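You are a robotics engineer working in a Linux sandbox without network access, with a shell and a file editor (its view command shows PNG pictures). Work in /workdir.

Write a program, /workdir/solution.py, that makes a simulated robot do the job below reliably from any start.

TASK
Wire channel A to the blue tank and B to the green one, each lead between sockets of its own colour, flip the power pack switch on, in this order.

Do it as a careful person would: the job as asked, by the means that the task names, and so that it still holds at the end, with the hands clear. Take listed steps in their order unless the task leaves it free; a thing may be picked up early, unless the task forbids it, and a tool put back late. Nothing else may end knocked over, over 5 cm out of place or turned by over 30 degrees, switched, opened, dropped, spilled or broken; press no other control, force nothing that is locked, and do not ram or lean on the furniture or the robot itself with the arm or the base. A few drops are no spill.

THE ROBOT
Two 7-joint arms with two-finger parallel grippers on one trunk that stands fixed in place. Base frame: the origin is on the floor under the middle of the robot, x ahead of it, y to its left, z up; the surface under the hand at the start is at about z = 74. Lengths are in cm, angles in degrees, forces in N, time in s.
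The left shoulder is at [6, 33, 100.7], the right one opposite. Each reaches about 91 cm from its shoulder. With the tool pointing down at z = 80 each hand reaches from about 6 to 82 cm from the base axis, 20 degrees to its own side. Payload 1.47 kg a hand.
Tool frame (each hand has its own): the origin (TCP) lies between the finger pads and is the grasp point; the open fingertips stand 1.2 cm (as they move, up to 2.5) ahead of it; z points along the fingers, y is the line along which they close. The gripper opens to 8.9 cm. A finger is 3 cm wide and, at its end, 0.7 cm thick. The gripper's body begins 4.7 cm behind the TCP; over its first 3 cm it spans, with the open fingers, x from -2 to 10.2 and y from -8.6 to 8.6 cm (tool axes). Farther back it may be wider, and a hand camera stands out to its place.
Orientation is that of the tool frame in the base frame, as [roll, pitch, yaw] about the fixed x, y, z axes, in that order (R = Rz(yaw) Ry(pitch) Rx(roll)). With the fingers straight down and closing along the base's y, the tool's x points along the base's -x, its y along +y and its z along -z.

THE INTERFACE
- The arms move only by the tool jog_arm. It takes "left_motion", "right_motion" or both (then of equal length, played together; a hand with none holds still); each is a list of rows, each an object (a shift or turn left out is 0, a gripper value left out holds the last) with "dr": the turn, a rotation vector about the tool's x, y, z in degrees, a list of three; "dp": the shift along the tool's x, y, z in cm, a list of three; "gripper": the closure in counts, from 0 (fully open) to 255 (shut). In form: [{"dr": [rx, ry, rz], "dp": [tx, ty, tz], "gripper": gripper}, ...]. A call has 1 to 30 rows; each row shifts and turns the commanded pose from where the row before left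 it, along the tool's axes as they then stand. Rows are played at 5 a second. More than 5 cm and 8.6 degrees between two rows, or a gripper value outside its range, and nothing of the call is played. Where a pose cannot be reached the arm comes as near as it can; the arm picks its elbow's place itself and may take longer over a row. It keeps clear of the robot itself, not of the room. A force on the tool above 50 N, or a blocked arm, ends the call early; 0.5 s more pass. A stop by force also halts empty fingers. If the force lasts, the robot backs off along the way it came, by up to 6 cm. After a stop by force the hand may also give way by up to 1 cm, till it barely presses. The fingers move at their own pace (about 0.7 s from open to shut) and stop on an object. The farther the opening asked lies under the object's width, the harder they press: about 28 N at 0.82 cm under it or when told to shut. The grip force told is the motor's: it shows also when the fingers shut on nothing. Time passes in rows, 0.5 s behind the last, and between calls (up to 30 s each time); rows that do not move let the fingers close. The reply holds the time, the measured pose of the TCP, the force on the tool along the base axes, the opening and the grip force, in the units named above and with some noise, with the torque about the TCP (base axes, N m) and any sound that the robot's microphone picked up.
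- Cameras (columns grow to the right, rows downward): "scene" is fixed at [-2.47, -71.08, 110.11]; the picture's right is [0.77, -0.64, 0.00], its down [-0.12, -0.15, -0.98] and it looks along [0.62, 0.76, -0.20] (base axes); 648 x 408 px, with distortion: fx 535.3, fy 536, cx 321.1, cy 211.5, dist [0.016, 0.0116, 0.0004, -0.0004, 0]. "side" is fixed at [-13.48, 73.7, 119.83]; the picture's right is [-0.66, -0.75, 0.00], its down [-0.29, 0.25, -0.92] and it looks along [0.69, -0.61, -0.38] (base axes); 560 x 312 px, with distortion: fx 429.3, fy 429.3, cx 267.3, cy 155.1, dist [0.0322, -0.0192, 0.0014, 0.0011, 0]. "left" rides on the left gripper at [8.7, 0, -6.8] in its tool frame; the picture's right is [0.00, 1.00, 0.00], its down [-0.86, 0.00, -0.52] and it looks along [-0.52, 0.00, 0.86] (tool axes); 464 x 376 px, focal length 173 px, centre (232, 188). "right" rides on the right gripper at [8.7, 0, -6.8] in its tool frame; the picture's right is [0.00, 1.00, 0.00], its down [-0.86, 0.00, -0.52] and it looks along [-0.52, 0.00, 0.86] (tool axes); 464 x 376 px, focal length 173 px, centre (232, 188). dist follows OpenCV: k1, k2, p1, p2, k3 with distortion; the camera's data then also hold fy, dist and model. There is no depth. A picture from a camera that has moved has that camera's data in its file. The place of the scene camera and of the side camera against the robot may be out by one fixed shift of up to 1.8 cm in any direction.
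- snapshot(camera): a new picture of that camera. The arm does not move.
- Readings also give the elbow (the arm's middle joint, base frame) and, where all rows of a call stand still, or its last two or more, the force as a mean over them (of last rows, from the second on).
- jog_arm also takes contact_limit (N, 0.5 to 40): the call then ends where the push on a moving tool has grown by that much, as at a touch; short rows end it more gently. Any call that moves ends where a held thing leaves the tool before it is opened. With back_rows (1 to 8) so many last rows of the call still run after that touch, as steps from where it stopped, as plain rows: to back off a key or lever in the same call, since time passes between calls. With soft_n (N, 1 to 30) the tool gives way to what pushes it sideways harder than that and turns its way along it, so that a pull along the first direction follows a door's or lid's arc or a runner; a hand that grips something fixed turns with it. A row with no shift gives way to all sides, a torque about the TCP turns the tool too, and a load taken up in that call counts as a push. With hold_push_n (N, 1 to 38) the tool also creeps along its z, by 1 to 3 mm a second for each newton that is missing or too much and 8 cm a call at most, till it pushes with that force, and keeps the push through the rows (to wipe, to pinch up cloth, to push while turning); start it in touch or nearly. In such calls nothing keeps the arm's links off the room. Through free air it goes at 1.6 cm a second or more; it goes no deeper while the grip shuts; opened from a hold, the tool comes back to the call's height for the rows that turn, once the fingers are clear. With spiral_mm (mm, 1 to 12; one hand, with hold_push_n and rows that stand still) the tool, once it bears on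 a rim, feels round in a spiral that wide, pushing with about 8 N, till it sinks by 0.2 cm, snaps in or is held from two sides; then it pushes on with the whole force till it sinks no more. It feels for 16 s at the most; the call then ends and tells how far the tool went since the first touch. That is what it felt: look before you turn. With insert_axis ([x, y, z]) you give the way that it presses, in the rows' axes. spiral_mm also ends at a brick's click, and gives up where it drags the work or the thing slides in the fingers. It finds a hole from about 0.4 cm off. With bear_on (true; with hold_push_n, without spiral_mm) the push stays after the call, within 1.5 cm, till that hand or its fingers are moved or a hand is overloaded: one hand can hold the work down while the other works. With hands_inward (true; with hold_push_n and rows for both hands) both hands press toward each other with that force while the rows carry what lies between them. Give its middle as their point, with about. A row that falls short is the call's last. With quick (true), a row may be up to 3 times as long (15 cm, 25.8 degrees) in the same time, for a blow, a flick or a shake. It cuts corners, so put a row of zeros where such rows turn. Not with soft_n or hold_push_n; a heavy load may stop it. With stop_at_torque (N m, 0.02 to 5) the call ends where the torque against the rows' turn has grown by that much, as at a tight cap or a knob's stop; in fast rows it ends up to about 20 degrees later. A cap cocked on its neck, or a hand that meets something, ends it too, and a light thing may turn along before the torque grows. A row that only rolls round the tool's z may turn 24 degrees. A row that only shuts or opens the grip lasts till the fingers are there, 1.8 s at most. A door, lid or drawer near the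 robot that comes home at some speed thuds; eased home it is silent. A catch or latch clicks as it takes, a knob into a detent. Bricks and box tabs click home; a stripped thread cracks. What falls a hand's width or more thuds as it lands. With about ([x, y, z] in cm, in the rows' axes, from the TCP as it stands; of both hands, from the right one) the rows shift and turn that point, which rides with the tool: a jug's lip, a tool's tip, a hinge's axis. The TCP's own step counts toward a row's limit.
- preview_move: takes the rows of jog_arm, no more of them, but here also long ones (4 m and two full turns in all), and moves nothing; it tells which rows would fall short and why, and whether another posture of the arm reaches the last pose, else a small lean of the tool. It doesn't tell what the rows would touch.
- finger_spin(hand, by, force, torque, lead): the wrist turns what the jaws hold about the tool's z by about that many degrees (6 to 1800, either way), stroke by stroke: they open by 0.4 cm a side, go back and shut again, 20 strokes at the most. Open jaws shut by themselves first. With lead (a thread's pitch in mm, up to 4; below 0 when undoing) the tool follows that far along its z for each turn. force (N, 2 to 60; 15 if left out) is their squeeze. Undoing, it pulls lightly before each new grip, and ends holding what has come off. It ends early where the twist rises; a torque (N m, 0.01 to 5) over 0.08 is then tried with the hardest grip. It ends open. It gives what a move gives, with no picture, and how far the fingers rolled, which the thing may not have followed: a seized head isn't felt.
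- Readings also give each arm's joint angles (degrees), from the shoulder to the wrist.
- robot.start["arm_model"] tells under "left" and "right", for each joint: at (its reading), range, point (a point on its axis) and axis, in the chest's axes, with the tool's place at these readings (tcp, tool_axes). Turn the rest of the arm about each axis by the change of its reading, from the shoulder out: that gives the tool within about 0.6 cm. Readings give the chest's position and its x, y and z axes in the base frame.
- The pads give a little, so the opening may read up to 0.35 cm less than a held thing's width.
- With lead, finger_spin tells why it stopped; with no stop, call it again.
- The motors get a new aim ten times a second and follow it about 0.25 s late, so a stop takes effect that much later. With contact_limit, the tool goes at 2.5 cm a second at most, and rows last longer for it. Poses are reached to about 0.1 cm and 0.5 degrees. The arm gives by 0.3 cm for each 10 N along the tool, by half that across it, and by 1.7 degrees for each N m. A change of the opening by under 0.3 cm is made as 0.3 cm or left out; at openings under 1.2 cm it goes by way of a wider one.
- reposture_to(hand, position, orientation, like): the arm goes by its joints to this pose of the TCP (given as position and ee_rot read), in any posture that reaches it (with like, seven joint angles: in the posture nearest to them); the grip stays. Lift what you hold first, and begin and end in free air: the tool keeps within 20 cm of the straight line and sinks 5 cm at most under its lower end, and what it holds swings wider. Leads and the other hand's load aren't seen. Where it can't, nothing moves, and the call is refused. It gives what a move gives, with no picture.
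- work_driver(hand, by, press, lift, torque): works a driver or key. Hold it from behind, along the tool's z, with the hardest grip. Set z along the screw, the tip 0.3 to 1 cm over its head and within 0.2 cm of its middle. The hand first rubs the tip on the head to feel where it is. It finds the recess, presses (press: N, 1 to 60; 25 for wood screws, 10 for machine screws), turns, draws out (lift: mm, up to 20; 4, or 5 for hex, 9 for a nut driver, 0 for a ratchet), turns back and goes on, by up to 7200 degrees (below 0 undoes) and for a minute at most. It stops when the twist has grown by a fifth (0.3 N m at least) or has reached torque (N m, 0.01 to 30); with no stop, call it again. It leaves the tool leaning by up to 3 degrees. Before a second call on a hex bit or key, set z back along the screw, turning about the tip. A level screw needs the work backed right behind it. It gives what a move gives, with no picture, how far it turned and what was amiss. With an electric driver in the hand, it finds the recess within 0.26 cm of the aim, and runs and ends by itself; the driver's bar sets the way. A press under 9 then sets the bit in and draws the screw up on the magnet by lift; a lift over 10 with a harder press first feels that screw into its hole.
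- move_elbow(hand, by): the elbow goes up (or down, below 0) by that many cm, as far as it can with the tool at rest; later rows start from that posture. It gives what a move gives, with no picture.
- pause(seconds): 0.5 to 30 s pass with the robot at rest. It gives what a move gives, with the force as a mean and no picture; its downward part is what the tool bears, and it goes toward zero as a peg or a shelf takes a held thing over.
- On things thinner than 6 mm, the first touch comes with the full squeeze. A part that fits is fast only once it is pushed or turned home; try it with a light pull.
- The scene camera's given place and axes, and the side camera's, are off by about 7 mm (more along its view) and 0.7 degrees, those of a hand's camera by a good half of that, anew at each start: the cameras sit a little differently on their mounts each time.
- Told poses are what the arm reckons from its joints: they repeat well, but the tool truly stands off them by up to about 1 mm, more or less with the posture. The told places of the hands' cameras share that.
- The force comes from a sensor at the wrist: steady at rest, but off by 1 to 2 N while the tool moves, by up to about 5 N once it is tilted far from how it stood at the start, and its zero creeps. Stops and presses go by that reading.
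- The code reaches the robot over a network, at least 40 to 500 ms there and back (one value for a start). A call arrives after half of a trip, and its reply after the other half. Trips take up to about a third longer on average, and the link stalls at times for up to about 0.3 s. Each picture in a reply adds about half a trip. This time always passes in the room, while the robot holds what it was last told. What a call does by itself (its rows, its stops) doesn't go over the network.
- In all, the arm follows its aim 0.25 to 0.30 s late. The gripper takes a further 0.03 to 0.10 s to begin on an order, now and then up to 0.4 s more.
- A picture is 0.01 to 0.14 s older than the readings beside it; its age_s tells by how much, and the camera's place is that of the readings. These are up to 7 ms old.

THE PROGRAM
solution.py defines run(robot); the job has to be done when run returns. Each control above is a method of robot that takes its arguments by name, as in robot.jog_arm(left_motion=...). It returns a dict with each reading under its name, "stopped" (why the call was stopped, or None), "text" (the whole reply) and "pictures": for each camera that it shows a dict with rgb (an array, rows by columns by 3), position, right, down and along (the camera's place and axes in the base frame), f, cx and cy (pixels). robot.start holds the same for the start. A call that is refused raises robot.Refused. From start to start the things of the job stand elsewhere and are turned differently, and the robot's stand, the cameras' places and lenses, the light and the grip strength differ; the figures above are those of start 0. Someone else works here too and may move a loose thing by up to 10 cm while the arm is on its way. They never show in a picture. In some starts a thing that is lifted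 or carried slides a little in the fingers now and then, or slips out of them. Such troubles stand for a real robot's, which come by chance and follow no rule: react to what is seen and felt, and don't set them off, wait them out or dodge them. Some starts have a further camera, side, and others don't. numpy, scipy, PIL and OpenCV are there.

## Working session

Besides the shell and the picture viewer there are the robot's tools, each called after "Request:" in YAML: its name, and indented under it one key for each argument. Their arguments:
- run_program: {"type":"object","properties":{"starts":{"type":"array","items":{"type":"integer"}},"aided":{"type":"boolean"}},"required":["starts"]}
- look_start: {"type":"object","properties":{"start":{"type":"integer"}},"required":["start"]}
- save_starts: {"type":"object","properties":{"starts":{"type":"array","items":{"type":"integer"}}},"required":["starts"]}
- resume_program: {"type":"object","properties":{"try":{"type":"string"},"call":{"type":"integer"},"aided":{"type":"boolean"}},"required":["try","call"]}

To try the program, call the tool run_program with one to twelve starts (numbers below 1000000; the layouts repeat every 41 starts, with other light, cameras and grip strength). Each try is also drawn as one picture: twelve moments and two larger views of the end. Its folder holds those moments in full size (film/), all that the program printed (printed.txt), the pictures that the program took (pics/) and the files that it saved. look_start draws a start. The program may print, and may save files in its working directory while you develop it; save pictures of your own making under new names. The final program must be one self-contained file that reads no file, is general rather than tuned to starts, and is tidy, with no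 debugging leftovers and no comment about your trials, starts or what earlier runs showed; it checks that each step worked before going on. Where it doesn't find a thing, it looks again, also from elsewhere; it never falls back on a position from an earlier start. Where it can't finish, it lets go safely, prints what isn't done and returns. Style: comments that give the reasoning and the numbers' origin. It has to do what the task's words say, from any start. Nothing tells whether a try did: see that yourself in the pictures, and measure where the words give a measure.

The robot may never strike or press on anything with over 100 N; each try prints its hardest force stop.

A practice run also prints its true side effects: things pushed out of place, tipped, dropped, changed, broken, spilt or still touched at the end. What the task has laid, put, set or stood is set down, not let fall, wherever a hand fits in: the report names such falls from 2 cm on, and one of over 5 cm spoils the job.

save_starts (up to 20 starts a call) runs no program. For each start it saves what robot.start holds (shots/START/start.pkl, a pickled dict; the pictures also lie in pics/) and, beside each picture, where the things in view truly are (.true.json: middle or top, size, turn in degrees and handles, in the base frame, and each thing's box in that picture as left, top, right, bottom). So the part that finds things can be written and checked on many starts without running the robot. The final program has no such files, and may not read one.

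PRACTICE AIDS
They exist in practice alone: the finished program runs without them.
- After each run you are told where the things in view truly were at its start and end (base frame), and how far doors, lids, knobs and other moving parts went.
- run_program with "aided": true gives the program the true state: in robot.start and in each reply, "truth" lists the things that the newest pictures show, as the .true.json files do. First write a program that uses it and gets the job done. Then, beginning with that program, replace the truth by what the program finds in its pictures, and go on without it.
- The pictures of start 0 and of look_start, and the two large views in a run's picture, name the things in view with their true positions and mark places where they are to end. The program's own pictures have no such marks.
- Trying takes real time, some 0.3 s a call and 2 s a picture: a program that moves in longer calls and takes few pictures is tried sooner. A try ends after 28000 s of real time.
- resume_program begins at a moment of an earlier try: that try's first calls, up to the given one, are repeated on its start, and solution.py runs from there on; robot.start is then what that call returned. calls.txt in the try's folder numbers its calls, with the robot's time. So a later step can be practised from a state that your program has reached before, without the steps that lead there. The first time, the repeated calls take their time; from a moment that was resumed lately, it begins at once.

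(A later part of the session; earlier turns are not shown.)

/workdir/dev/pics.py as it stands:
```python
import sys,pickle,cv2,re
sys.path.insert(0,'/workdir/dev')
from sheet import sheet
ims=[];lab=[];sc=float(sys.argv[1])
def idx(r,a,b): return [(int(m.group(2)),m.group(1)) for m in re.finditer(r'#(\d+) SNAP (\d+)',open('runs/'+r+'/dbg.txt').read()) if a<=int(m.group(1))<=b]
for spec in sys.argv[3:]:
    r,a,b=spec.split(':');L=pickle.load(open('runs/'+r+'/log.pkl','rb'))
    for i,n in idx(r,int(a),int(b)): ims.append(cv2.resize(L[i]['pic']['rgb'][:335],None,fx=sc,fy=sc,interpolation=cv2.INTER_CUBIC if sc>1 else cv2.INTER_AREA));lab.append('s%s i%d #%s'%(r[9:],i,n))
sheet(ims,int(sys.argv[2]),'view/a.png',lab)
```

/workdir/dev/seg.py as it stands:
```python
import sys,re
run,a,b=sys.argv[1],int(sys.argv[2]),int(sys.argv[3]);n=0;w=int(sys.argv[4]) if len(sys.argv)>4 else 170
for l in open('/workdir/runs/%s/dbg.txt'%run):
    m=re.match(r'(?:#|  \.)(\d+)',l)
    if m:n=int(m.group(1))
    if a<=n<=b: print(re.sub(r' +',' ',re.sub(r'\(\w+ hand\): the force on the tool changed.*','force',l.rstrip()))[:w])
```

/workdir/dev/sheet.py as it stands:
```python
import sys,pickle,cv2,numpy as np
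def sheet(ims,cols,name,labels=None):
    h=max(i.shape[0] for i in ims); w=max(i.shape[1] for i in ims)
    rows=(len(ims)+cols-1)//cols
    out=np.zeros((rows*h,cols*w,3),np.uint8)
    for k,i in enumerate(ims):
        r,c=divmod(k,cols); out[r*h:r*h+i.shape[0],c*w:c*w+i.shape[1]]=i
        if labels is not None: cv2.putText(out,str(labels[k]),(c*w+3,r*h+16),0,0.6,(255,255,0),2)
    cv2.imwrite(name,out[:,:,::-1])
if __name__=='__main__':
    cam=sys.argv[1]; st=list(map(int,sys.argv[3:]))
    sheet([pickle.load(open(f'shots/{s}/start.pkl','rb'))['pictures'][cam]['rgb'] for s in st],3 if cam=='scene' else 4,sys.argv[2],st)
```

Request:
run_program:
  starts: [0,1,3,8,5,7]
  aided: true

```text
start 0: the program ran to its end; ended at 722 s after 403 calls; force stops 0; side effects: none; picture: runs/024_start0/film.png
truly, at the start (base frame, cm): red lead middle [28.2, 33.0, 74.0]; red plug middle [32.8, 17.8, 74.6], turned 139.0 degrees; red plug middle [37.3, 20.0, 74.6], turned -163.0 degrees; black lead middle [48.1, 28.9, 74.2]; black plug middle [49.1, 13.7, 74.6], turned 93.0 degrees; black plug middle [54.1, 13.9, 74.6], turned 106.0 degrees; black lead middle [38.5, -5.2, 74.2]; black plug middle [35.0, 9.7, 74.6], turned 113.0 degrees; black plug middle [39.9, 10.9, 74.6], turned 99.0 degrees; red lead middle [43.9, -24.3, 74.2]; red plug middle [44.3, -8.5, 74.6], turned 84.0 degrees; red plug middle [49.3, -9.4, 74.6], turned 79.0 degrees; power pack switch middle [63.2, 5.7, 83.4], turned to -12.0 degrees (shut -12.0, open 12.0); blue blotting tank middle [58.9, 31.2, 79.3], turned -88.0 degrees
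truly, at the end (base frame, cm): red lead middle [45.7, 22.5, 77.0]; red plug middle [51.9, 25.0, 78.8], turned 109.0 degrees; red plug middle [59.4, 8.2, 78.8], turned 110.0 degrees; black lead middle [48.2, 26.8, 77.0]; black plug middle [51.5, 37.0, 78.8], turned 96.0 degrees; black plug middle [58.9, 12.4, 78.8], turned -106.0 degrees; black lead middle [50.8, -10.0, 76.2]; black plug middle [66.1, -12.8, 78.8], turned -4.0 degrees; black plug middle [60.0, 2.4, 78.8], turned 10.0 degrees; red lead middle [50.8, -15.3, 76.1]; red plug middle [65.8, -24.8, 78.8], turned -42.0 degrees; red plug middle [60.5, -1.8, 78.8], turned 21.0 degrees; power pack switch middle [63.3, 5.7, 83.4], turned to 12.0 degrees (shut -12.0, open 12.0); blue blotting tank middle [59.0, 31.2, 79.3], turned -88.0 degrees
truly, parts that move: power pack switch turns from -12 (shut) to 12 (open) degrees: -12 at the start, -12 to 12 on the way, 12 at the end
Done: finding the things
Done: wiring channel A to the blue tank
Done: wiring channel B to the green tank
Done: switching the power pack on

start 1: the program ran to its end; ended at 608 s after 371 calls; force stops 0; side effects: none; picture: runs/024_start1/film.png
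truly, at the start (base frame, cm): red lead middle [47.1, 15.5, 74.2]; red plug middle [40.3, 1.2, 74.6], turned 74.0 degrees; red plug middle [45.1, -0.3, 74.6], turned 88.0 degrees; black lead middle [54.4, 27.0, 74.3]; black plug middle [45.3, 14.0, 74.6], turned -114.0 degrees; black plug middle [49.9, 11.8, 74.6], turned 62.0 degrees; black lead middle [30.4, -35.3, 74.2]; black plug middle [32.4, -19.5, 74.6], turned 54.0 degrees; black plug middle [37.2, -20.9, 74.6], turned 68.0 degrees; red lead middle [44.9, -32.2, 74.2]; red plug middle [46.7, -16.4, 74.6], turned 79.0 degrees; red plug middle [51.6, -17.8, 74.6], turned 74.0 degrees; power pack switch middle [58.5, -0.2, 83.4], turned to -12.0 degrees (shut -12.0, open 12.0)
truly, at the end (base frame, cm): red lead middle [45.4, 13.7, 76.2]; red plug middle [61.5, 18.9, 78.8], turned -162.0 degrees; red plug middle [54.7, 2.3, 78.8], turned 162.0 degrees; black lead middle [45.2, 19.6, 76.1]; black plug middle [60.3, 30.8, 78.8], turned 114.0 degrees; black plug middle [54.2, 6.5, 78.8], turned 163.0 degrees; black lead middle [47.2, -10.2, 76.1]; black plug middle [63.6, -19.0, 78.8], turned -56.0 degrees; black plug middle [55.4, -3.4, 78.8], turned 78.0 degrees; red lead middle [43.8, -17.9, 76.0]; red plug middle [57.4, -29.3, 78.8], turned 39.0 degrees; red plug middle [55.8, -7.6, 78.8], turned 20.0 degrees; power pack switch middle [58.6, -0.1, 83.4], turned to 12.0 degrees (shut -12.0, open 12.0); green blotting tank middle [66.7, -27.9, 79.3], turned -121.0 degrees; blue blotting tank middle [68.1, 25.6, 79.3], turned -84.0 degrees
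truly, parts that move: power pack switch turns from -12 (shut) to 12 (open) degrees: -12 at the start, -12 to 12 on the way, 12 at the end
Done: finding the things
Done: wiring channel A to the blue tank
Done: wiring channel B to the green tank
Done: switching the power pack on

start 3: the program ran to its end; ended at 589 s after 367 calls; force stops 0; side effects: none; picture: runs/024_start3/film.png
truly, at the start (base frame, cm): red lead middle [39.4, 34.2, 74.3]; red plug middle [36.7, 18.5, 74.6], turned 82.0 degrees; red plug middle [41.7, 18.5, 74.6], turned -90.0 degrees; black lead middle [44.8, 22.4, 74.2]; black plug middle [34.8, 10.1, 74.6], turned 88.0 degrees; black plug middle [39.1, 7.6, 74.6], turned 62.0 degrees; black lead middle [32.2, -34.8, 74.3]; black plug middle [26.1, -21.2, 74.6], turned 72.0 degrees; black plug middle [31.6, -18.0, 74.6], turned -81.0 degrees; red lead middle [36.5, -23.2, 74.3]; red plug middle [38.9, -7.3, 74.6], turned 31.0 degrees; red plug middle [43.6, -9.2, 74.6], turned 31.0 degrees; power pack switch middle [53.0, -0.4, 83.4], turned to -12.0 degrees (shut -12.0, open 12.0); green blotting tank middle [56.5, -26.8, 79.3], turned -87.0 degrees; power pack middle [59.6, -1.4, 78.6], turned -98.0 degrees; blue blotting tank middle [66.5, 24.2, 79.3], turned -95.0 degrees
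truly, at the end (base frame, cm): red lead middle [47.5, 18.7, 77.0]; red plug middle [58.8, 18.9, 78.8], turned 115.0 degrees; red plug middle [50.0, 3.0, 78.8], turned 119.0 degrees; black lead middle [51.3, 21.6, 76.9]; black plug middle [59.9, 30.8, 78.8], turned 93.0 degrees; black plug middle [50.6, 7.1, 78.8], turned -123.0 degrees; black lead middle [36.0, -13.4, 76.1]; black plug middle [48.9, -21.2, 78.8], turned -5.0 degrees; black plug middle [49.2, -2.8, 78.8], turned 129.0 degrees; red lead middle [38.3, -18.8, 76.2]; red plug middle [49.5, -33.1, 78.8], turned 61.0 degrees; red plug middle [48.6, -7.0, 78.8], turned 26.0 degrees; power pack switch middle [53.2, -0.5, 83.4], turned to 12.0 degrees (shut -12.0, open 12.0); green blotting tank middle [56.5, -26.8, 79.3], turned -87.0 degrees; blue blotting tank middle [66.5, 24.2, 79.3], turned -95.0 degrees
truly, parts that move: power pack switch turns from -12 (shut) to 12 (open) degrees: -12 at the start, -12 to 12 on the way, 12 at the end
Done: finding the things
Done: wiring channel A to the blue tank
Done: wiring channel B to the green tank
Done: switching the power pack on

start 8: the program ran to its end; ended at 594 s after 382 calls; force stops 0; side effects: none; picture: runs/024_start8/film.png
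truly, at the start (base frame, cm): red lead middle [50.1, 26.7, 74.2]; red plug middle [41.0, 13.7, 74.6], turned 66.0 degrees; red plug middle [45.5, 11.5, 74.6], turned 67.0 degrees; black lead middle [55.5, 14.4, 74.2]; black plug middle [51.7, -1.0, 74.6], turned 89.0 degrees; black plug middle [56.7, -1.4, 74.6], turned 83.0 degrees; black lead middle [44.3, -30.4, 74.2]; black plug middle [39.7, -15.2, 74.6], turned 105.0 degrees; black plug middle [44.7, -14.6, 74.6], turned 91.0 degrees; red lead middle [58.0, -28.7, 74.2]; red plug middle [51.4, -14.3, 74.6], turned 110.0 degrees; red plug middle [56.3, -12.9, 74.6], turned 105.0 degrees; power pack switch middle [66.6, -0.1, 83.4], turned to -12.0 degrees (shut -12.0, open 12.0)
truly, at the end (base frame, cm): red lead middle [55.1, 17.4, 77.0]; red plug middle [64.8, 19.7, 78.8], turned 112.0 degrees; red plug middle [62.7, 2.4, 78.8], turned 116.0 degrees; black lead middle [58.2, 21.1, 77.0]; black plug middle [63.7, 31.6, 78.8], turned 106.0 degrees; black plug middle [62.2, 6.5, 78.8], turned -107.0 degrees; black lead middle [56.7, -15.8, 76.7]; black plug middle [70.6, -15.8, 78.8], turned 52.0 degrees; black plug middle [63.4, -3.4, 78.8], turned 8.0 degrees; red lead middle [51.3, -19.0, 76.2]; red plug middle [63.3, -25.3, 78.8], turned 28.0 degrees; red plug middle [63.9, -7.6, 78.8], turned 60.0 degrees; power pack switch middle [66.7, -0.1, 83.4], turned to 12.0 degrees (shut -12.0, open 12.0)
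truly, parts that move: power pack switch turns from -12 (shut) to 12 (open) degrees: -12 at the start, -12 to 12 on the way, 12 at the end
Done: finding the things
Done: wiring channel A to the blue tank
Done: wiring channel B to the green tank
Done: switching the power pack on

start 5: the program ran to its end; ended at 601 s after 338 calls; force stops 0; side effects: none; picture: runs/024_start5/film.png
truly, at the start (base frame, cm): red lead middle [52.0, 25.0, 74.4]; red plug middle [44.0, 11.5, 74.6], turned 69.0 degrees; red plug middle [48.7, 9.7, 74.6], turned 67.0 degrees; black lead middle [43.2, 38.0, 74.2]; black plug middle [50.8, 24.1, 74.6], turned 128.0 degrees; black plug middle [54.8, 27.1, 74.6], turned 124.0 degrees; black lead middle [38.8, -21.6, 74.2]; black plug middle [37.6, -5.7, 74.6], turned 92.0 degrees; black plug middle [42.6, -6.2, 74.6], turned 79.0 degrees; red lead middle [51.4, -14.9, 74.2]; red plug middle [52.3, 1.0, 74.6], turned 82.0 degrees; red plug middle [57.2, -0.1, 74.6], turned 77.0 degrees; power pack switch middle [66.4, 8.8, 83.4], turned to -12.0 degrees (shut -12.0, open 12.0); green blotting tank middle [73.0, -17.9, 79.3], turned -102.0 degrees
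truly, at the end (base frame, cm): red lead middle [55.1, 24.2, 76.1]; red plug middle [70.3, 27.3, 78.8], turned -177.0 degrees; red plug middle [63.5, 12.3, 78.8], turned 111.0 degrees; black lead middle [52.6, 28.5, 76.0]; black plug middle [66.4, 38.7, 78.8], turned 145.0 degrees; black plug middle [64.2, 16.4, 78.8], turned 98.0 degrees; black lead middle [51.7, -2.8, 76.2]; black plug middle [67.4, -10.4, 78.8], turned 3.0 degrees; black plug middle [62.5, 6.6, 78.8], turned 59.0 degrees; red lead middle [51.3, -9.8, 76.0]; red plug middle [64.7, -22.1, 78.8], turned 28.0 degrees; red plug middle [61.7, 2.5, 78.8], turned 43.0 degrees; power pack switch middle [66.5, 8.8, 83.4], turned to 12.0 degrees (shut -12.0, open 12.0)
truly, parts that move: power pack switch turns from -12 (shut) to 12 (open) degrees: -12 at the start, -12 to 12 on the way, 12 at the end
Done: finding the things
Done: wiring channel A to the blue tank
Done: wiring channel B to the green tank
Done: switching the power pack on

start 7: the program ran to its end; ended at 613 s after 353 calls; force stops 0; side effects: none; picture: runs/024_start7/film.png
truly, at the start (base frame, cm): red lead middle [39.9, 13.8, 74.2]; red plug middle [32.3, -0.2, 74.6], turned 72.0 degrees; red plug middle [37.0, -1.8, 74.6], turned 74.0 degrees; black lead middle [49.8, 11.2, 74.2]; black plug middle [46.7, -4.4, 74.6], turned 91.0 degrees; black plug middle [51.7, -4.6, 74.6], turned 85.0 degrees; black lead middle [36.2, -34.2, 74.2]; black plug middle [33.0, -18.4, 74.6], turned 117.0 degrees; black plug middle [38.3, -18.9, 74.6], turned 93.0 degrees; red lead middle [45.0, -29.6, 74.2]; red plug middle [42.7, -14.2, 74.6], turned 103.0 degrees; red plug middle [47.7, -13.8, 74.6], turned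 87.0 degrees; power pack switch middle [58.8, -5.7, 83.4], turned to -12.0 degrees (shut -12.0, open 12.0)
truly, at the end (base frame, cm): red lead middle [39.5, 3.4, 76.1]; red plug middle [51.1, 13.6, 78.8], turned 122.0 degrees; red plug middle [55.3, -2.9, 78.8], turned 164.0 degrees; black lead middle [47.5, 19.2, 75.7]; black plug middle [49.9, 25.5, 78.8], turned 105.0 degrees; black plug middle [55.2, 1.3, 78.8], turned 119.0 degrees; black lead middle [45.1, -19.2, 76.2]; black plug middle [60.1, -22.5, 78.8], turned 63.0 degrees; black plug middle [55.4, -8.7, 78.8], turned 13.0 degrees; red lead middle [42.1, -22.0, 76.1]; red plug middle [54.8, -33.3, 78.8], turned 36.0 degrees; red plug middle [55.5, -12.9, 78.8], turned 67.0 degrees; power pack switch middle [59.0, -5.7, 83.4], turned to 12.0 degrees (shut -12.0, open 12.0); green blotting tank middle [64.0, -31.0, 79.3], turned -116.0 degrees; blue blotting tank middle [57.7, 20.2, 79.3], turned -85.0 degrees
truly, parts that move: power pack switch turns from -12 (shut) to 12 (open) degrees: -12 at the start, -12 to 12 on the way, 12 at the end
Done: finding the things
Done: wiring channel A to the blue tank
Done: wiring channel B to the green tank
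Done: switching the power pack on
```

```bash
cd /workdir && python dev/sum.py 024 | sed -E 's/\[p[^]]* ok\]/OK/g'
```

```text
024_start0 t 722/1301 
 #11  BLUE RED: T s0.08 OK 
 #44  T set_down#55 BLUE BLACK: T s-0.18 OK 
 #92  A BLACK: t(l10,t-0,z74.5) set_down#103 T s-0.10 OK 
 #142  T set_down#153 T set_down#169 A RED: T s0.06 OK 
 #213  GREEN RED: T <#224 aim/carry stopped in row 1 (righ> set_down#224 <#233 set_down stopped in row 2 (righ> T s0.10 OK 
 #268  GREEN BLACK: T s0.06 OK 
 #301  B RED: t(l-0,t0,z74.2) set_down#312 T s0.14 OK 
 #350  B BLACK: T s0.02 OK  [65.66  6.21 84.32  6.37  0.36 25.4 ] F [0.4 0.6 3.9] click
   Done: switching the power pack on
024_start1 t 608/991 
 #11  BLUE BLACK: t(l-0,t-0,z74.3) set_down#21 T s-0.02 OK 
 #59  BLUE RED: T s0.20 OK 
 #93  A BLACK: t(l0,t-0,z74.1) set_down#104 T s0.00 OK 
 #144  A RED: T s0.16 OK 
 #183  GREEN RED: T s0.08 OK 
 #215  GREEN BLACK: T s-0.04 OK 
 #248  take- B RED: take- drag_out#275 <#281 drag_out/nudge/nudge stopped in row 10 (rig> take- T s0.08 OK 
 #317  B BLACK: T s-0.14 OK 1.23 -0.04 84.23  6.33  0.27 25.1 ] F [ 0.2 -0.6  4.3] click
   Done: switching the power pack on
024_start3 t 589/1149 
 #19  BLUE RED: T s0.14 OK 
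 #51  t(l-0,t0,z74.2) set_down#62 BLUE BLACK: T s0.04 OK 
 #101  A BLACK: T s-0.04 OK 
 #134  A RED: T s0.06 OK 
 #177  GREEN BLACK: T s0.44 set_down#190 T s0.00 OK 
 #229  T set_down#240 GREEN RED: T s0.08 OK 
 #277  B RED: T s0.10 OK 
 #313  B BLACK: T s0.02 OK 5.57 -0.8  84.19 -8.29  0.45 25.  ] F [-2.  -0.9  4.4] click
   Done: switching the power pack on
024_start5 t 600/1064 
 #11  BLUE BLACK: T s0.06 OK 
 #44  T set_down#55 BLUE RED: T s0.18 OK 
 #96  A BLACK: T s-0.04 OK 
 #129  A RED: T s0.04 OK 
 #167  GREEN RED: T align- set_down#178 find_case_again#183 T s0.10 OK 
 #220  GREEN BLACK: T s0.08 OK 
 #253  B BLACK: T s0.00 OK 
 #286  B RED: T s0.12 OK   8.31  84.27 -10.37   0.27  25.3 ] F [ 0.2 -0.5  5. ] click
   Done: switching the power pack on
024_start7 t 613/972 
 #19  BLUE BLACK: T s-0.02 OK 
 #50  BLUE RED: T s0.14 OK 
 #83  A BLACK: t(l16,t-0,z74.6) set_down#94 T s-0.06 OK 
 #133  A RED: T s0.10 OK 
 #171  T set_down#181 GREEN RED: T s0.18 OK 
 #219  GREEN BLACK: T s0.06 OK 
 #252  T set_down#263 B RED: T s0.04 OK 
 #301  B BLACK: T s-0.08 OK 1.4  -5.8  84.27  1.53  0.27 25.4 ] F [-0.2 -0.8  2. ] click
   Done: switching the power pack on
024_start8 t 594/1072 
 #15  BLUE RED: T s0.10 OK 
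 #48  T set_down#59 BLUE BLACK: T s-0.10 OK 
 #97  A BLACK: T s-0.10 OK 
 #131  A RED: T s0.12 OK 
 #170  GREEN BLACK: T s0.12 [p5 r5 t8.4 d1.51 F16,-1,5 M-6,-2] OK 
 #212  GREEN RED: take- drag_out#222 <#227 drag_out/nudge/nudge stopped in row 10 (rig> take- t(l0,t0,z74.2) set_down#239 T s0.02 OK 
 #278  T set_down#289 B RED: T s0.08 OK 
 #328  B BLACK: T s0.00 OK  [69.14  0.14 84.27  6.87  0.36 25.4 ] F [0.5 1.1 4.9] click
   Done: switching the power pack on
```

View /workdir/runs/024_start0/film.png

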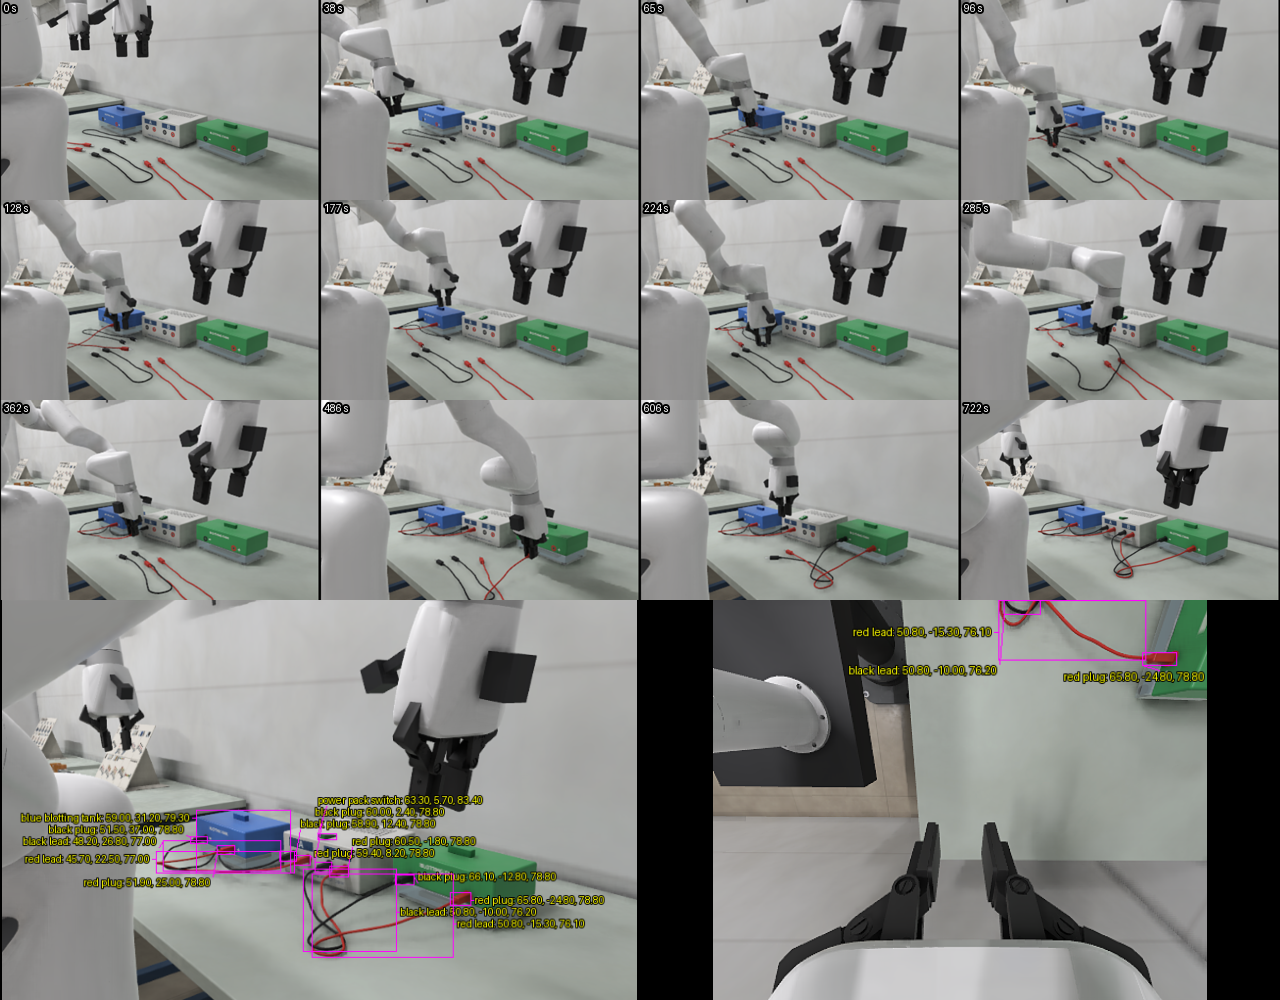

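```bash
cd /workdir && python dev/seg.py 024_start0 219 235 200; echo; python dev/seg.py 024_start5 176 188 200; python dev/pics.py 0.9 3 024_start0:219:220 024_start0:225:226 024_start5:177:179 024_start3:187:190 024_start1:275:276 024_start8:222:223
```

```text
#219 SNAP 37 right take/observe
== observe [] -> [<red [49.23 -9.89] 79> <red [44.33 -9. ] 80> <black [46.34 0.96] 92> <black [41.73 0.79] 98>]
== plan_grip [<red [44.33 -9. ] 80> 2] -> <grip [44.29 -9.24 74.38 79.72 0. 10. ] 3.0 True None>
#220 t407/663 jog r plug_in/take/grip [44.18, -9.45, 81.81] [180.0, -9.8, 79.9] F [-0.6, -0.4, -0.3] op 3.0 [ 41 7 -11 138 18 30 -65]
#221 t409/664 jog r plug_in/take/move [44.22, -9.75, 79.29] [179.9, -10.2, 79.9] F [-0.5, 0.0, -0.3] op 3.0 [ 40 11 -10 139 22 26 -69]
 .222 [44.31 -9.15 74.33 79.88 -0.1 10.2 ] F [-0.3 -0.1 -0.2]
#223 t417/685 jog r plug_in/take/grip [44.42, -9.51, 77.1] [179.6, -10.5, 80.2] F [-0.4, 0.6, 5.0] op 1.36 [ 38 15 -8 138 26 22 -72]
== take -> <grip [44.51 -9.06 74.64 80.13 -0.39 10.5 ] 3.0 True [ 0.03 -0. 2.55]>
== plan_approach [<grip [44.51 -9.06 74.64 80.13 -0.39 10.5 ] 3.0 True [ 0.03 -0. 2.55]> <green red [ 67.02 -18.75 -0.94]>] -> [[-7.3 0. 0.5] 0]
== plan_route [<grip [44.51 -9.06 74.64 80.13 -0.39 10.5 ] 3.0 True [ 0.03 -0. 2.55]> [44.51 -9.06 74.64 80.13 -0.39 10.5 ] [ 56.39 -24.58 79.37 -0.94 0. 10. ]] -> [[44.51 -9.06 79.3 80.13 -0.39 10.5 
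#224 t420/697 jog r plug_in/aim/carry/move [44.26, -9.52, 77.44] [179.7, -10.3, 80.2] F [-0.4, -0.1, -0.5] op 1.28 [ 39 14 -8 138 25 23 -72] stopped in row 1 force
>> set_down [<grip [44.51 -9.06 74.64 80.13 -0.39 10.5 ] 3.0 True [ 0.03 -0. 2.55]>]
== free_spot [<red [44.33 -9. ] 80> [44.36 -9.05 74.94] 80.15 []] -> [37.36 -8.05 74.6 ]
== plan_route [<grip [44.51 -9.06 74.64 80.13 -0.39 10.5 ] 3.0 True [ 0.03 -0. 2.55]> [44.35 -9.08 74.98 80.15 -0.3 10.3 ] [ 36.84 -11.04 79.3 80.15 -0.39 10.5 ]] -> [[44.35 -9.08 79.3 80.15 -0.3 10.3
#225 t428/731 jog r set_down/carry/move [36.7, -11.54, 81.84] [179.6, -10.4, 80.0] F [-0.4, -0.2, -0.5] op 1.28 [ 41 -6 -8 154 16 25 -61]
#226 SNAP 38 right set_down/observe
 true in hand [ 1. -0.14 2.87] 91
== observe [<grip [44.51 -9.06 74.64 80.13 -0.39 10.5 ] 3.0 True [ 0.03 -0. 2.55]>] -> [<red [49.24 -9.76] 80>]
== free_spot [<red [44.33 -9. ] 80> [37.36 -8.05 74.6 ] 80.15 []] -> [34.36 -8.05 74.6 ]
== plan_route [<grip [44.51 -9.06 74.64 80.13 -0.39 10.5 ] 3.0 True [ 0.03 -0. 2.55]> [ 36.8 -11.1 79.38 79.93 -0.39 10.4 ] [ 33.84 -11.04 79.3 80.15 -0.39 10.5 ]] -> [[ 36.8 -11.1 79.38 79.93 -0.39 1
#227 t433/754 jog r set_down/carry/move [33.76, -11.52, 81.76] [179.6, -10.4, 80.0] F [-0.3, -0.5, -0.7] op 1.28 [ 42 -10 -6 159 15 24 -57]
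#228 SNAP 39 right set_down/observe
 true in hand [ 0.98 -0.2 2.78] 91
== observe [<grip [44.51 -9.06 74.64 80.13 -0.39 10.5 ] 3.0 True [ 0.03 -0. 2.55]>] -> [<red [49.28 -9.72] 80> <black [40.38 -3.15] -85>]
== free_spot [<red [44.33 -9. ] 80> [34.36 -8.05 74.6 ] 80.15 []] -> [32.36 -8.05 74.6 ]
== plan_route [<grip [44.51 -9.06 74.64 80.13 -0.39 10.5 ] 3.0 True [ 0.03 -0. 2.55]> [ 33.86 -11.08 79.3 79.93 -0.39 10.4 ] [ 31.84 -11.04 79.3 80.15 -0.39 10.5 ]] -> [[ 33.86 -11.08 79.3 79.93 -0.39
#229 t438/774 jog r set_down/carry/move [31.71, -11.46, 81.74] [179.7, -10.5, 80.3] F [-0.7, -0.1, -0.6] op 1.28 [ 42 -13 -4 162 14 24 -55]
#230 SNAP 40 right set_down/observe
 true in hand [ 1.03 -0.14 2.77] 91
== observe [<grip [44.51 -9.06 74.64 80.13 -0.39 10.5 ] 3.0 True [ 0.03 -0. 2.55]>] -> [<red [49.22 -9.65] 80> <black [39.59 -3.16] -86>]
== free_spot [<red [44.33 -9. ] 80> [32.36 -8.05 74.6 ] 80.15 []] -> [32.36 -4.05 74.6 ]
== plan_route [<grip [44.51 -9.06 74.64 80.13 -0.39 10.5 ] 3.0 True [ 0.03 -0. 2.55]> [ 31.8 -11.01 79.28 80.25 -0.29 10.5 ] [31.84 -7.04 79.3 80.15 -0.39 10.5 ]] -> [[ 31.8 -11.01 79.3 80.25 -0.29 10
#231 t443/792 jog r set_down/carry/move [31.77, -7.44, 81.83] [179.6, -10.5, 80.2] F [-0.3, -0.5, -0.4] op 1.28 [ 44 -8 -1 157 15 23 -50]
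#232 SNAP 41 right set_down/observe
 true in hand [ 0.98 -0.21 2.86] 91
== observe [<grip [44.51 -9.06 74.64 80.13 -0.39 10.5 ] 3.0 True [ 0.03 -0. 2.55]>] -> [<red [49.3 -9.78] 80> <black [39.37 -2.09] -171>]
#233 t447/808 jog r plug_in/set_down/move [32.26, -4.52, 77.34] [179.6, -10.5, 80.1] F [-0.5, -0.2, -0.4] op 1.28 [ 47 5 1 153 22 14 -53] stopped in row 2 force
#234 t448/811 jog r set_down/release/grip [32.19, -4.59, 77.23] [179.6, -10.5, 80.1] F [-0.7, -0.2, -0.1] op 3.0 [ 47 5 1 153 22 14 -53]
 .235 [32.24 -4.48 76.2 79.93 -0.39 10.5 ] F [-0.7 -0.3 -0.2]
== set_down -> None
>> take [<red [32.36 -4.04] 80>]

 .176 [52.26 0.09 74.31 76.95 -0.3 10.2 ] F [0.2 0.6 0.3]
#177 t309/540 jog r plug_in/take/grip [52.15, -0.33, 76.79] [179.7, -10.2, 77.0] F [0.4, 0.6, 0.6] op 1.19 [ 12 33 23 114 -10 29 -38]
== take -> <grip [52.26 0.1 74.33 76.95 -0.3 10.2 ] 3.0 True [ 0.35 -0. 2.29]>
== plan_approach [<grip [52.26 0.1 74.33 76.95 -0.3 10.2 ] 3.0 True [ 0.35 -0. 2.29]> <green red [ 64.94 -17.35 -14.27]>] -> [[-7.3 0. 0.5] 0]
== plan_route [<grip [52.26 0.1 74.33 76.95 -0.3 10.2 ] 3.0 True [ 0.35 -0. 2.29]> [52.26 0.1 74.33 76.95 -0.3 10.2 ] [ 53. -20.5 79.04 -14.27 0. 10. ]] -> [[52.26 0.1 79.3 76.95 -0.3 10.2 ] [ 53. -20
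#178 t321/570 jog r plug_in/aim/carry/move [52.69, -20.37, 81.61] [179.9, -9.8, -14.2] F [0.4, 0.7, 0.6] op 1.19 [ 16 12 0 133 -11 28 40]
#179 SNAP 30 right fill/plug_in/aim
 true in hand [0.51 0.02 2.33] 89
== align [<green red [ 64.94 -17.35 -14.27]>] -> False
>> set_down [<grip [52.26 0.1 74.33 76.95 -0.3 10.2 ] 3.0 True [ 0.35 -0. 2.29]>]
== free_spot [<red [52.29 0.4 ] 77> [ 53.4 -20.55 79.42] -14.22 []] -> [46.4 -0.55 74.6 ]
== plan_route [<grip [52.26 0.1 74.33 76.95 -0.3 10.2 ] 3.0 True [ 0.35 -0. 2.29]> [ 53.1 -20.48 79.15 -14.22 -0.1 9.8 ] [ 43.19 0.26 79.3 -14.22 -0.3 10.2 ]] -> [[ 53.1 -20.48 79.3 -14.22 -0.1 9.8 ] 
#180 t336/605 jog r set_down/carry/move [42.74, 0.36, 81.76] [179.6, -10.1, -14.2] F [0.3, 0.5, 0.2] op 1.19 [ 37 15 8 126 -19 35 74]
#181 SNAP 31 right set_down/observe
 true in hand [0.55 0.02 2.39] 92
== observe [<grip [52.26 0.1 74.33 76.95 -0.3 10.2 ] 3.0 True [ 0.35 -0. 2.29]>] -> [<black [42.8 -6.64] 85> <black [37.83 -6.23] 81> <red [57.15 -0.71] 61>]
== free_spot [<red [52.29 0.4 ] 77> [46.4 -0.55 74.6 ] -14.22 []] -> [46.4 -0.55 74.6 ]
#182 t342/619 jog r plug_in/set_down/move [45.71, -0.31, 76.91] [179.9, -10.5, -14.2] F [0.0, 0.4, 0.3] op 1.19 [ 36 24 5 123 -22 29 74]
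#183 t343/622 jog r set_down/release/grip [45.71, -0.31, 76.87] [179.8, -10.4, -14.2] F [0.0, 0.7, 0.4] op 3.0 [ 36 24 5 123 -22 29 74]
 .184 [ 45.86 -0.38 75.78 -14.14 -0.2 10.4 ] F [0. 0.4 0.3]
== set_down -> None
>> find_case_again [<green [ 64.94 -17.35 -14.27]>]
#185 t349/626 jog r find_case_again/rise/move [45.42, -0.2, 90.04] [179.9, -10.4, -14.2] F [0.3, 0.4, 0.2] op 3.0 [ 34 9 9 120 -14 47 66]
#186 t351/626 jog r plug_in/find_case_again/grip [45.43, -0.2, 90.02] [179.8, -10.4, -14.2] F [0.2, 0.4, 0.5] op 8.88 [ 34 9 9 119 -14 47 66]
#187 t357/631 jog r find_case_again/travel/move [54.7, -14.91, 98.41] [180.0, 14.9, -179.7] F [0.4, 0.7, 0.5] op 8.88 [ 10 -1 13 119 -7 48 -154]
#188 SNAP 32 right plug_in/find_case_again
== find_cases [[] [<green [ 67.68 -16.51 -12.54]>]] -> True
== align [<green black [ 67.17 -16.6 -12.54]>] -> True
== find_case_again -> None
>> take [<red [46.44 -0.5 ] -14>]
```

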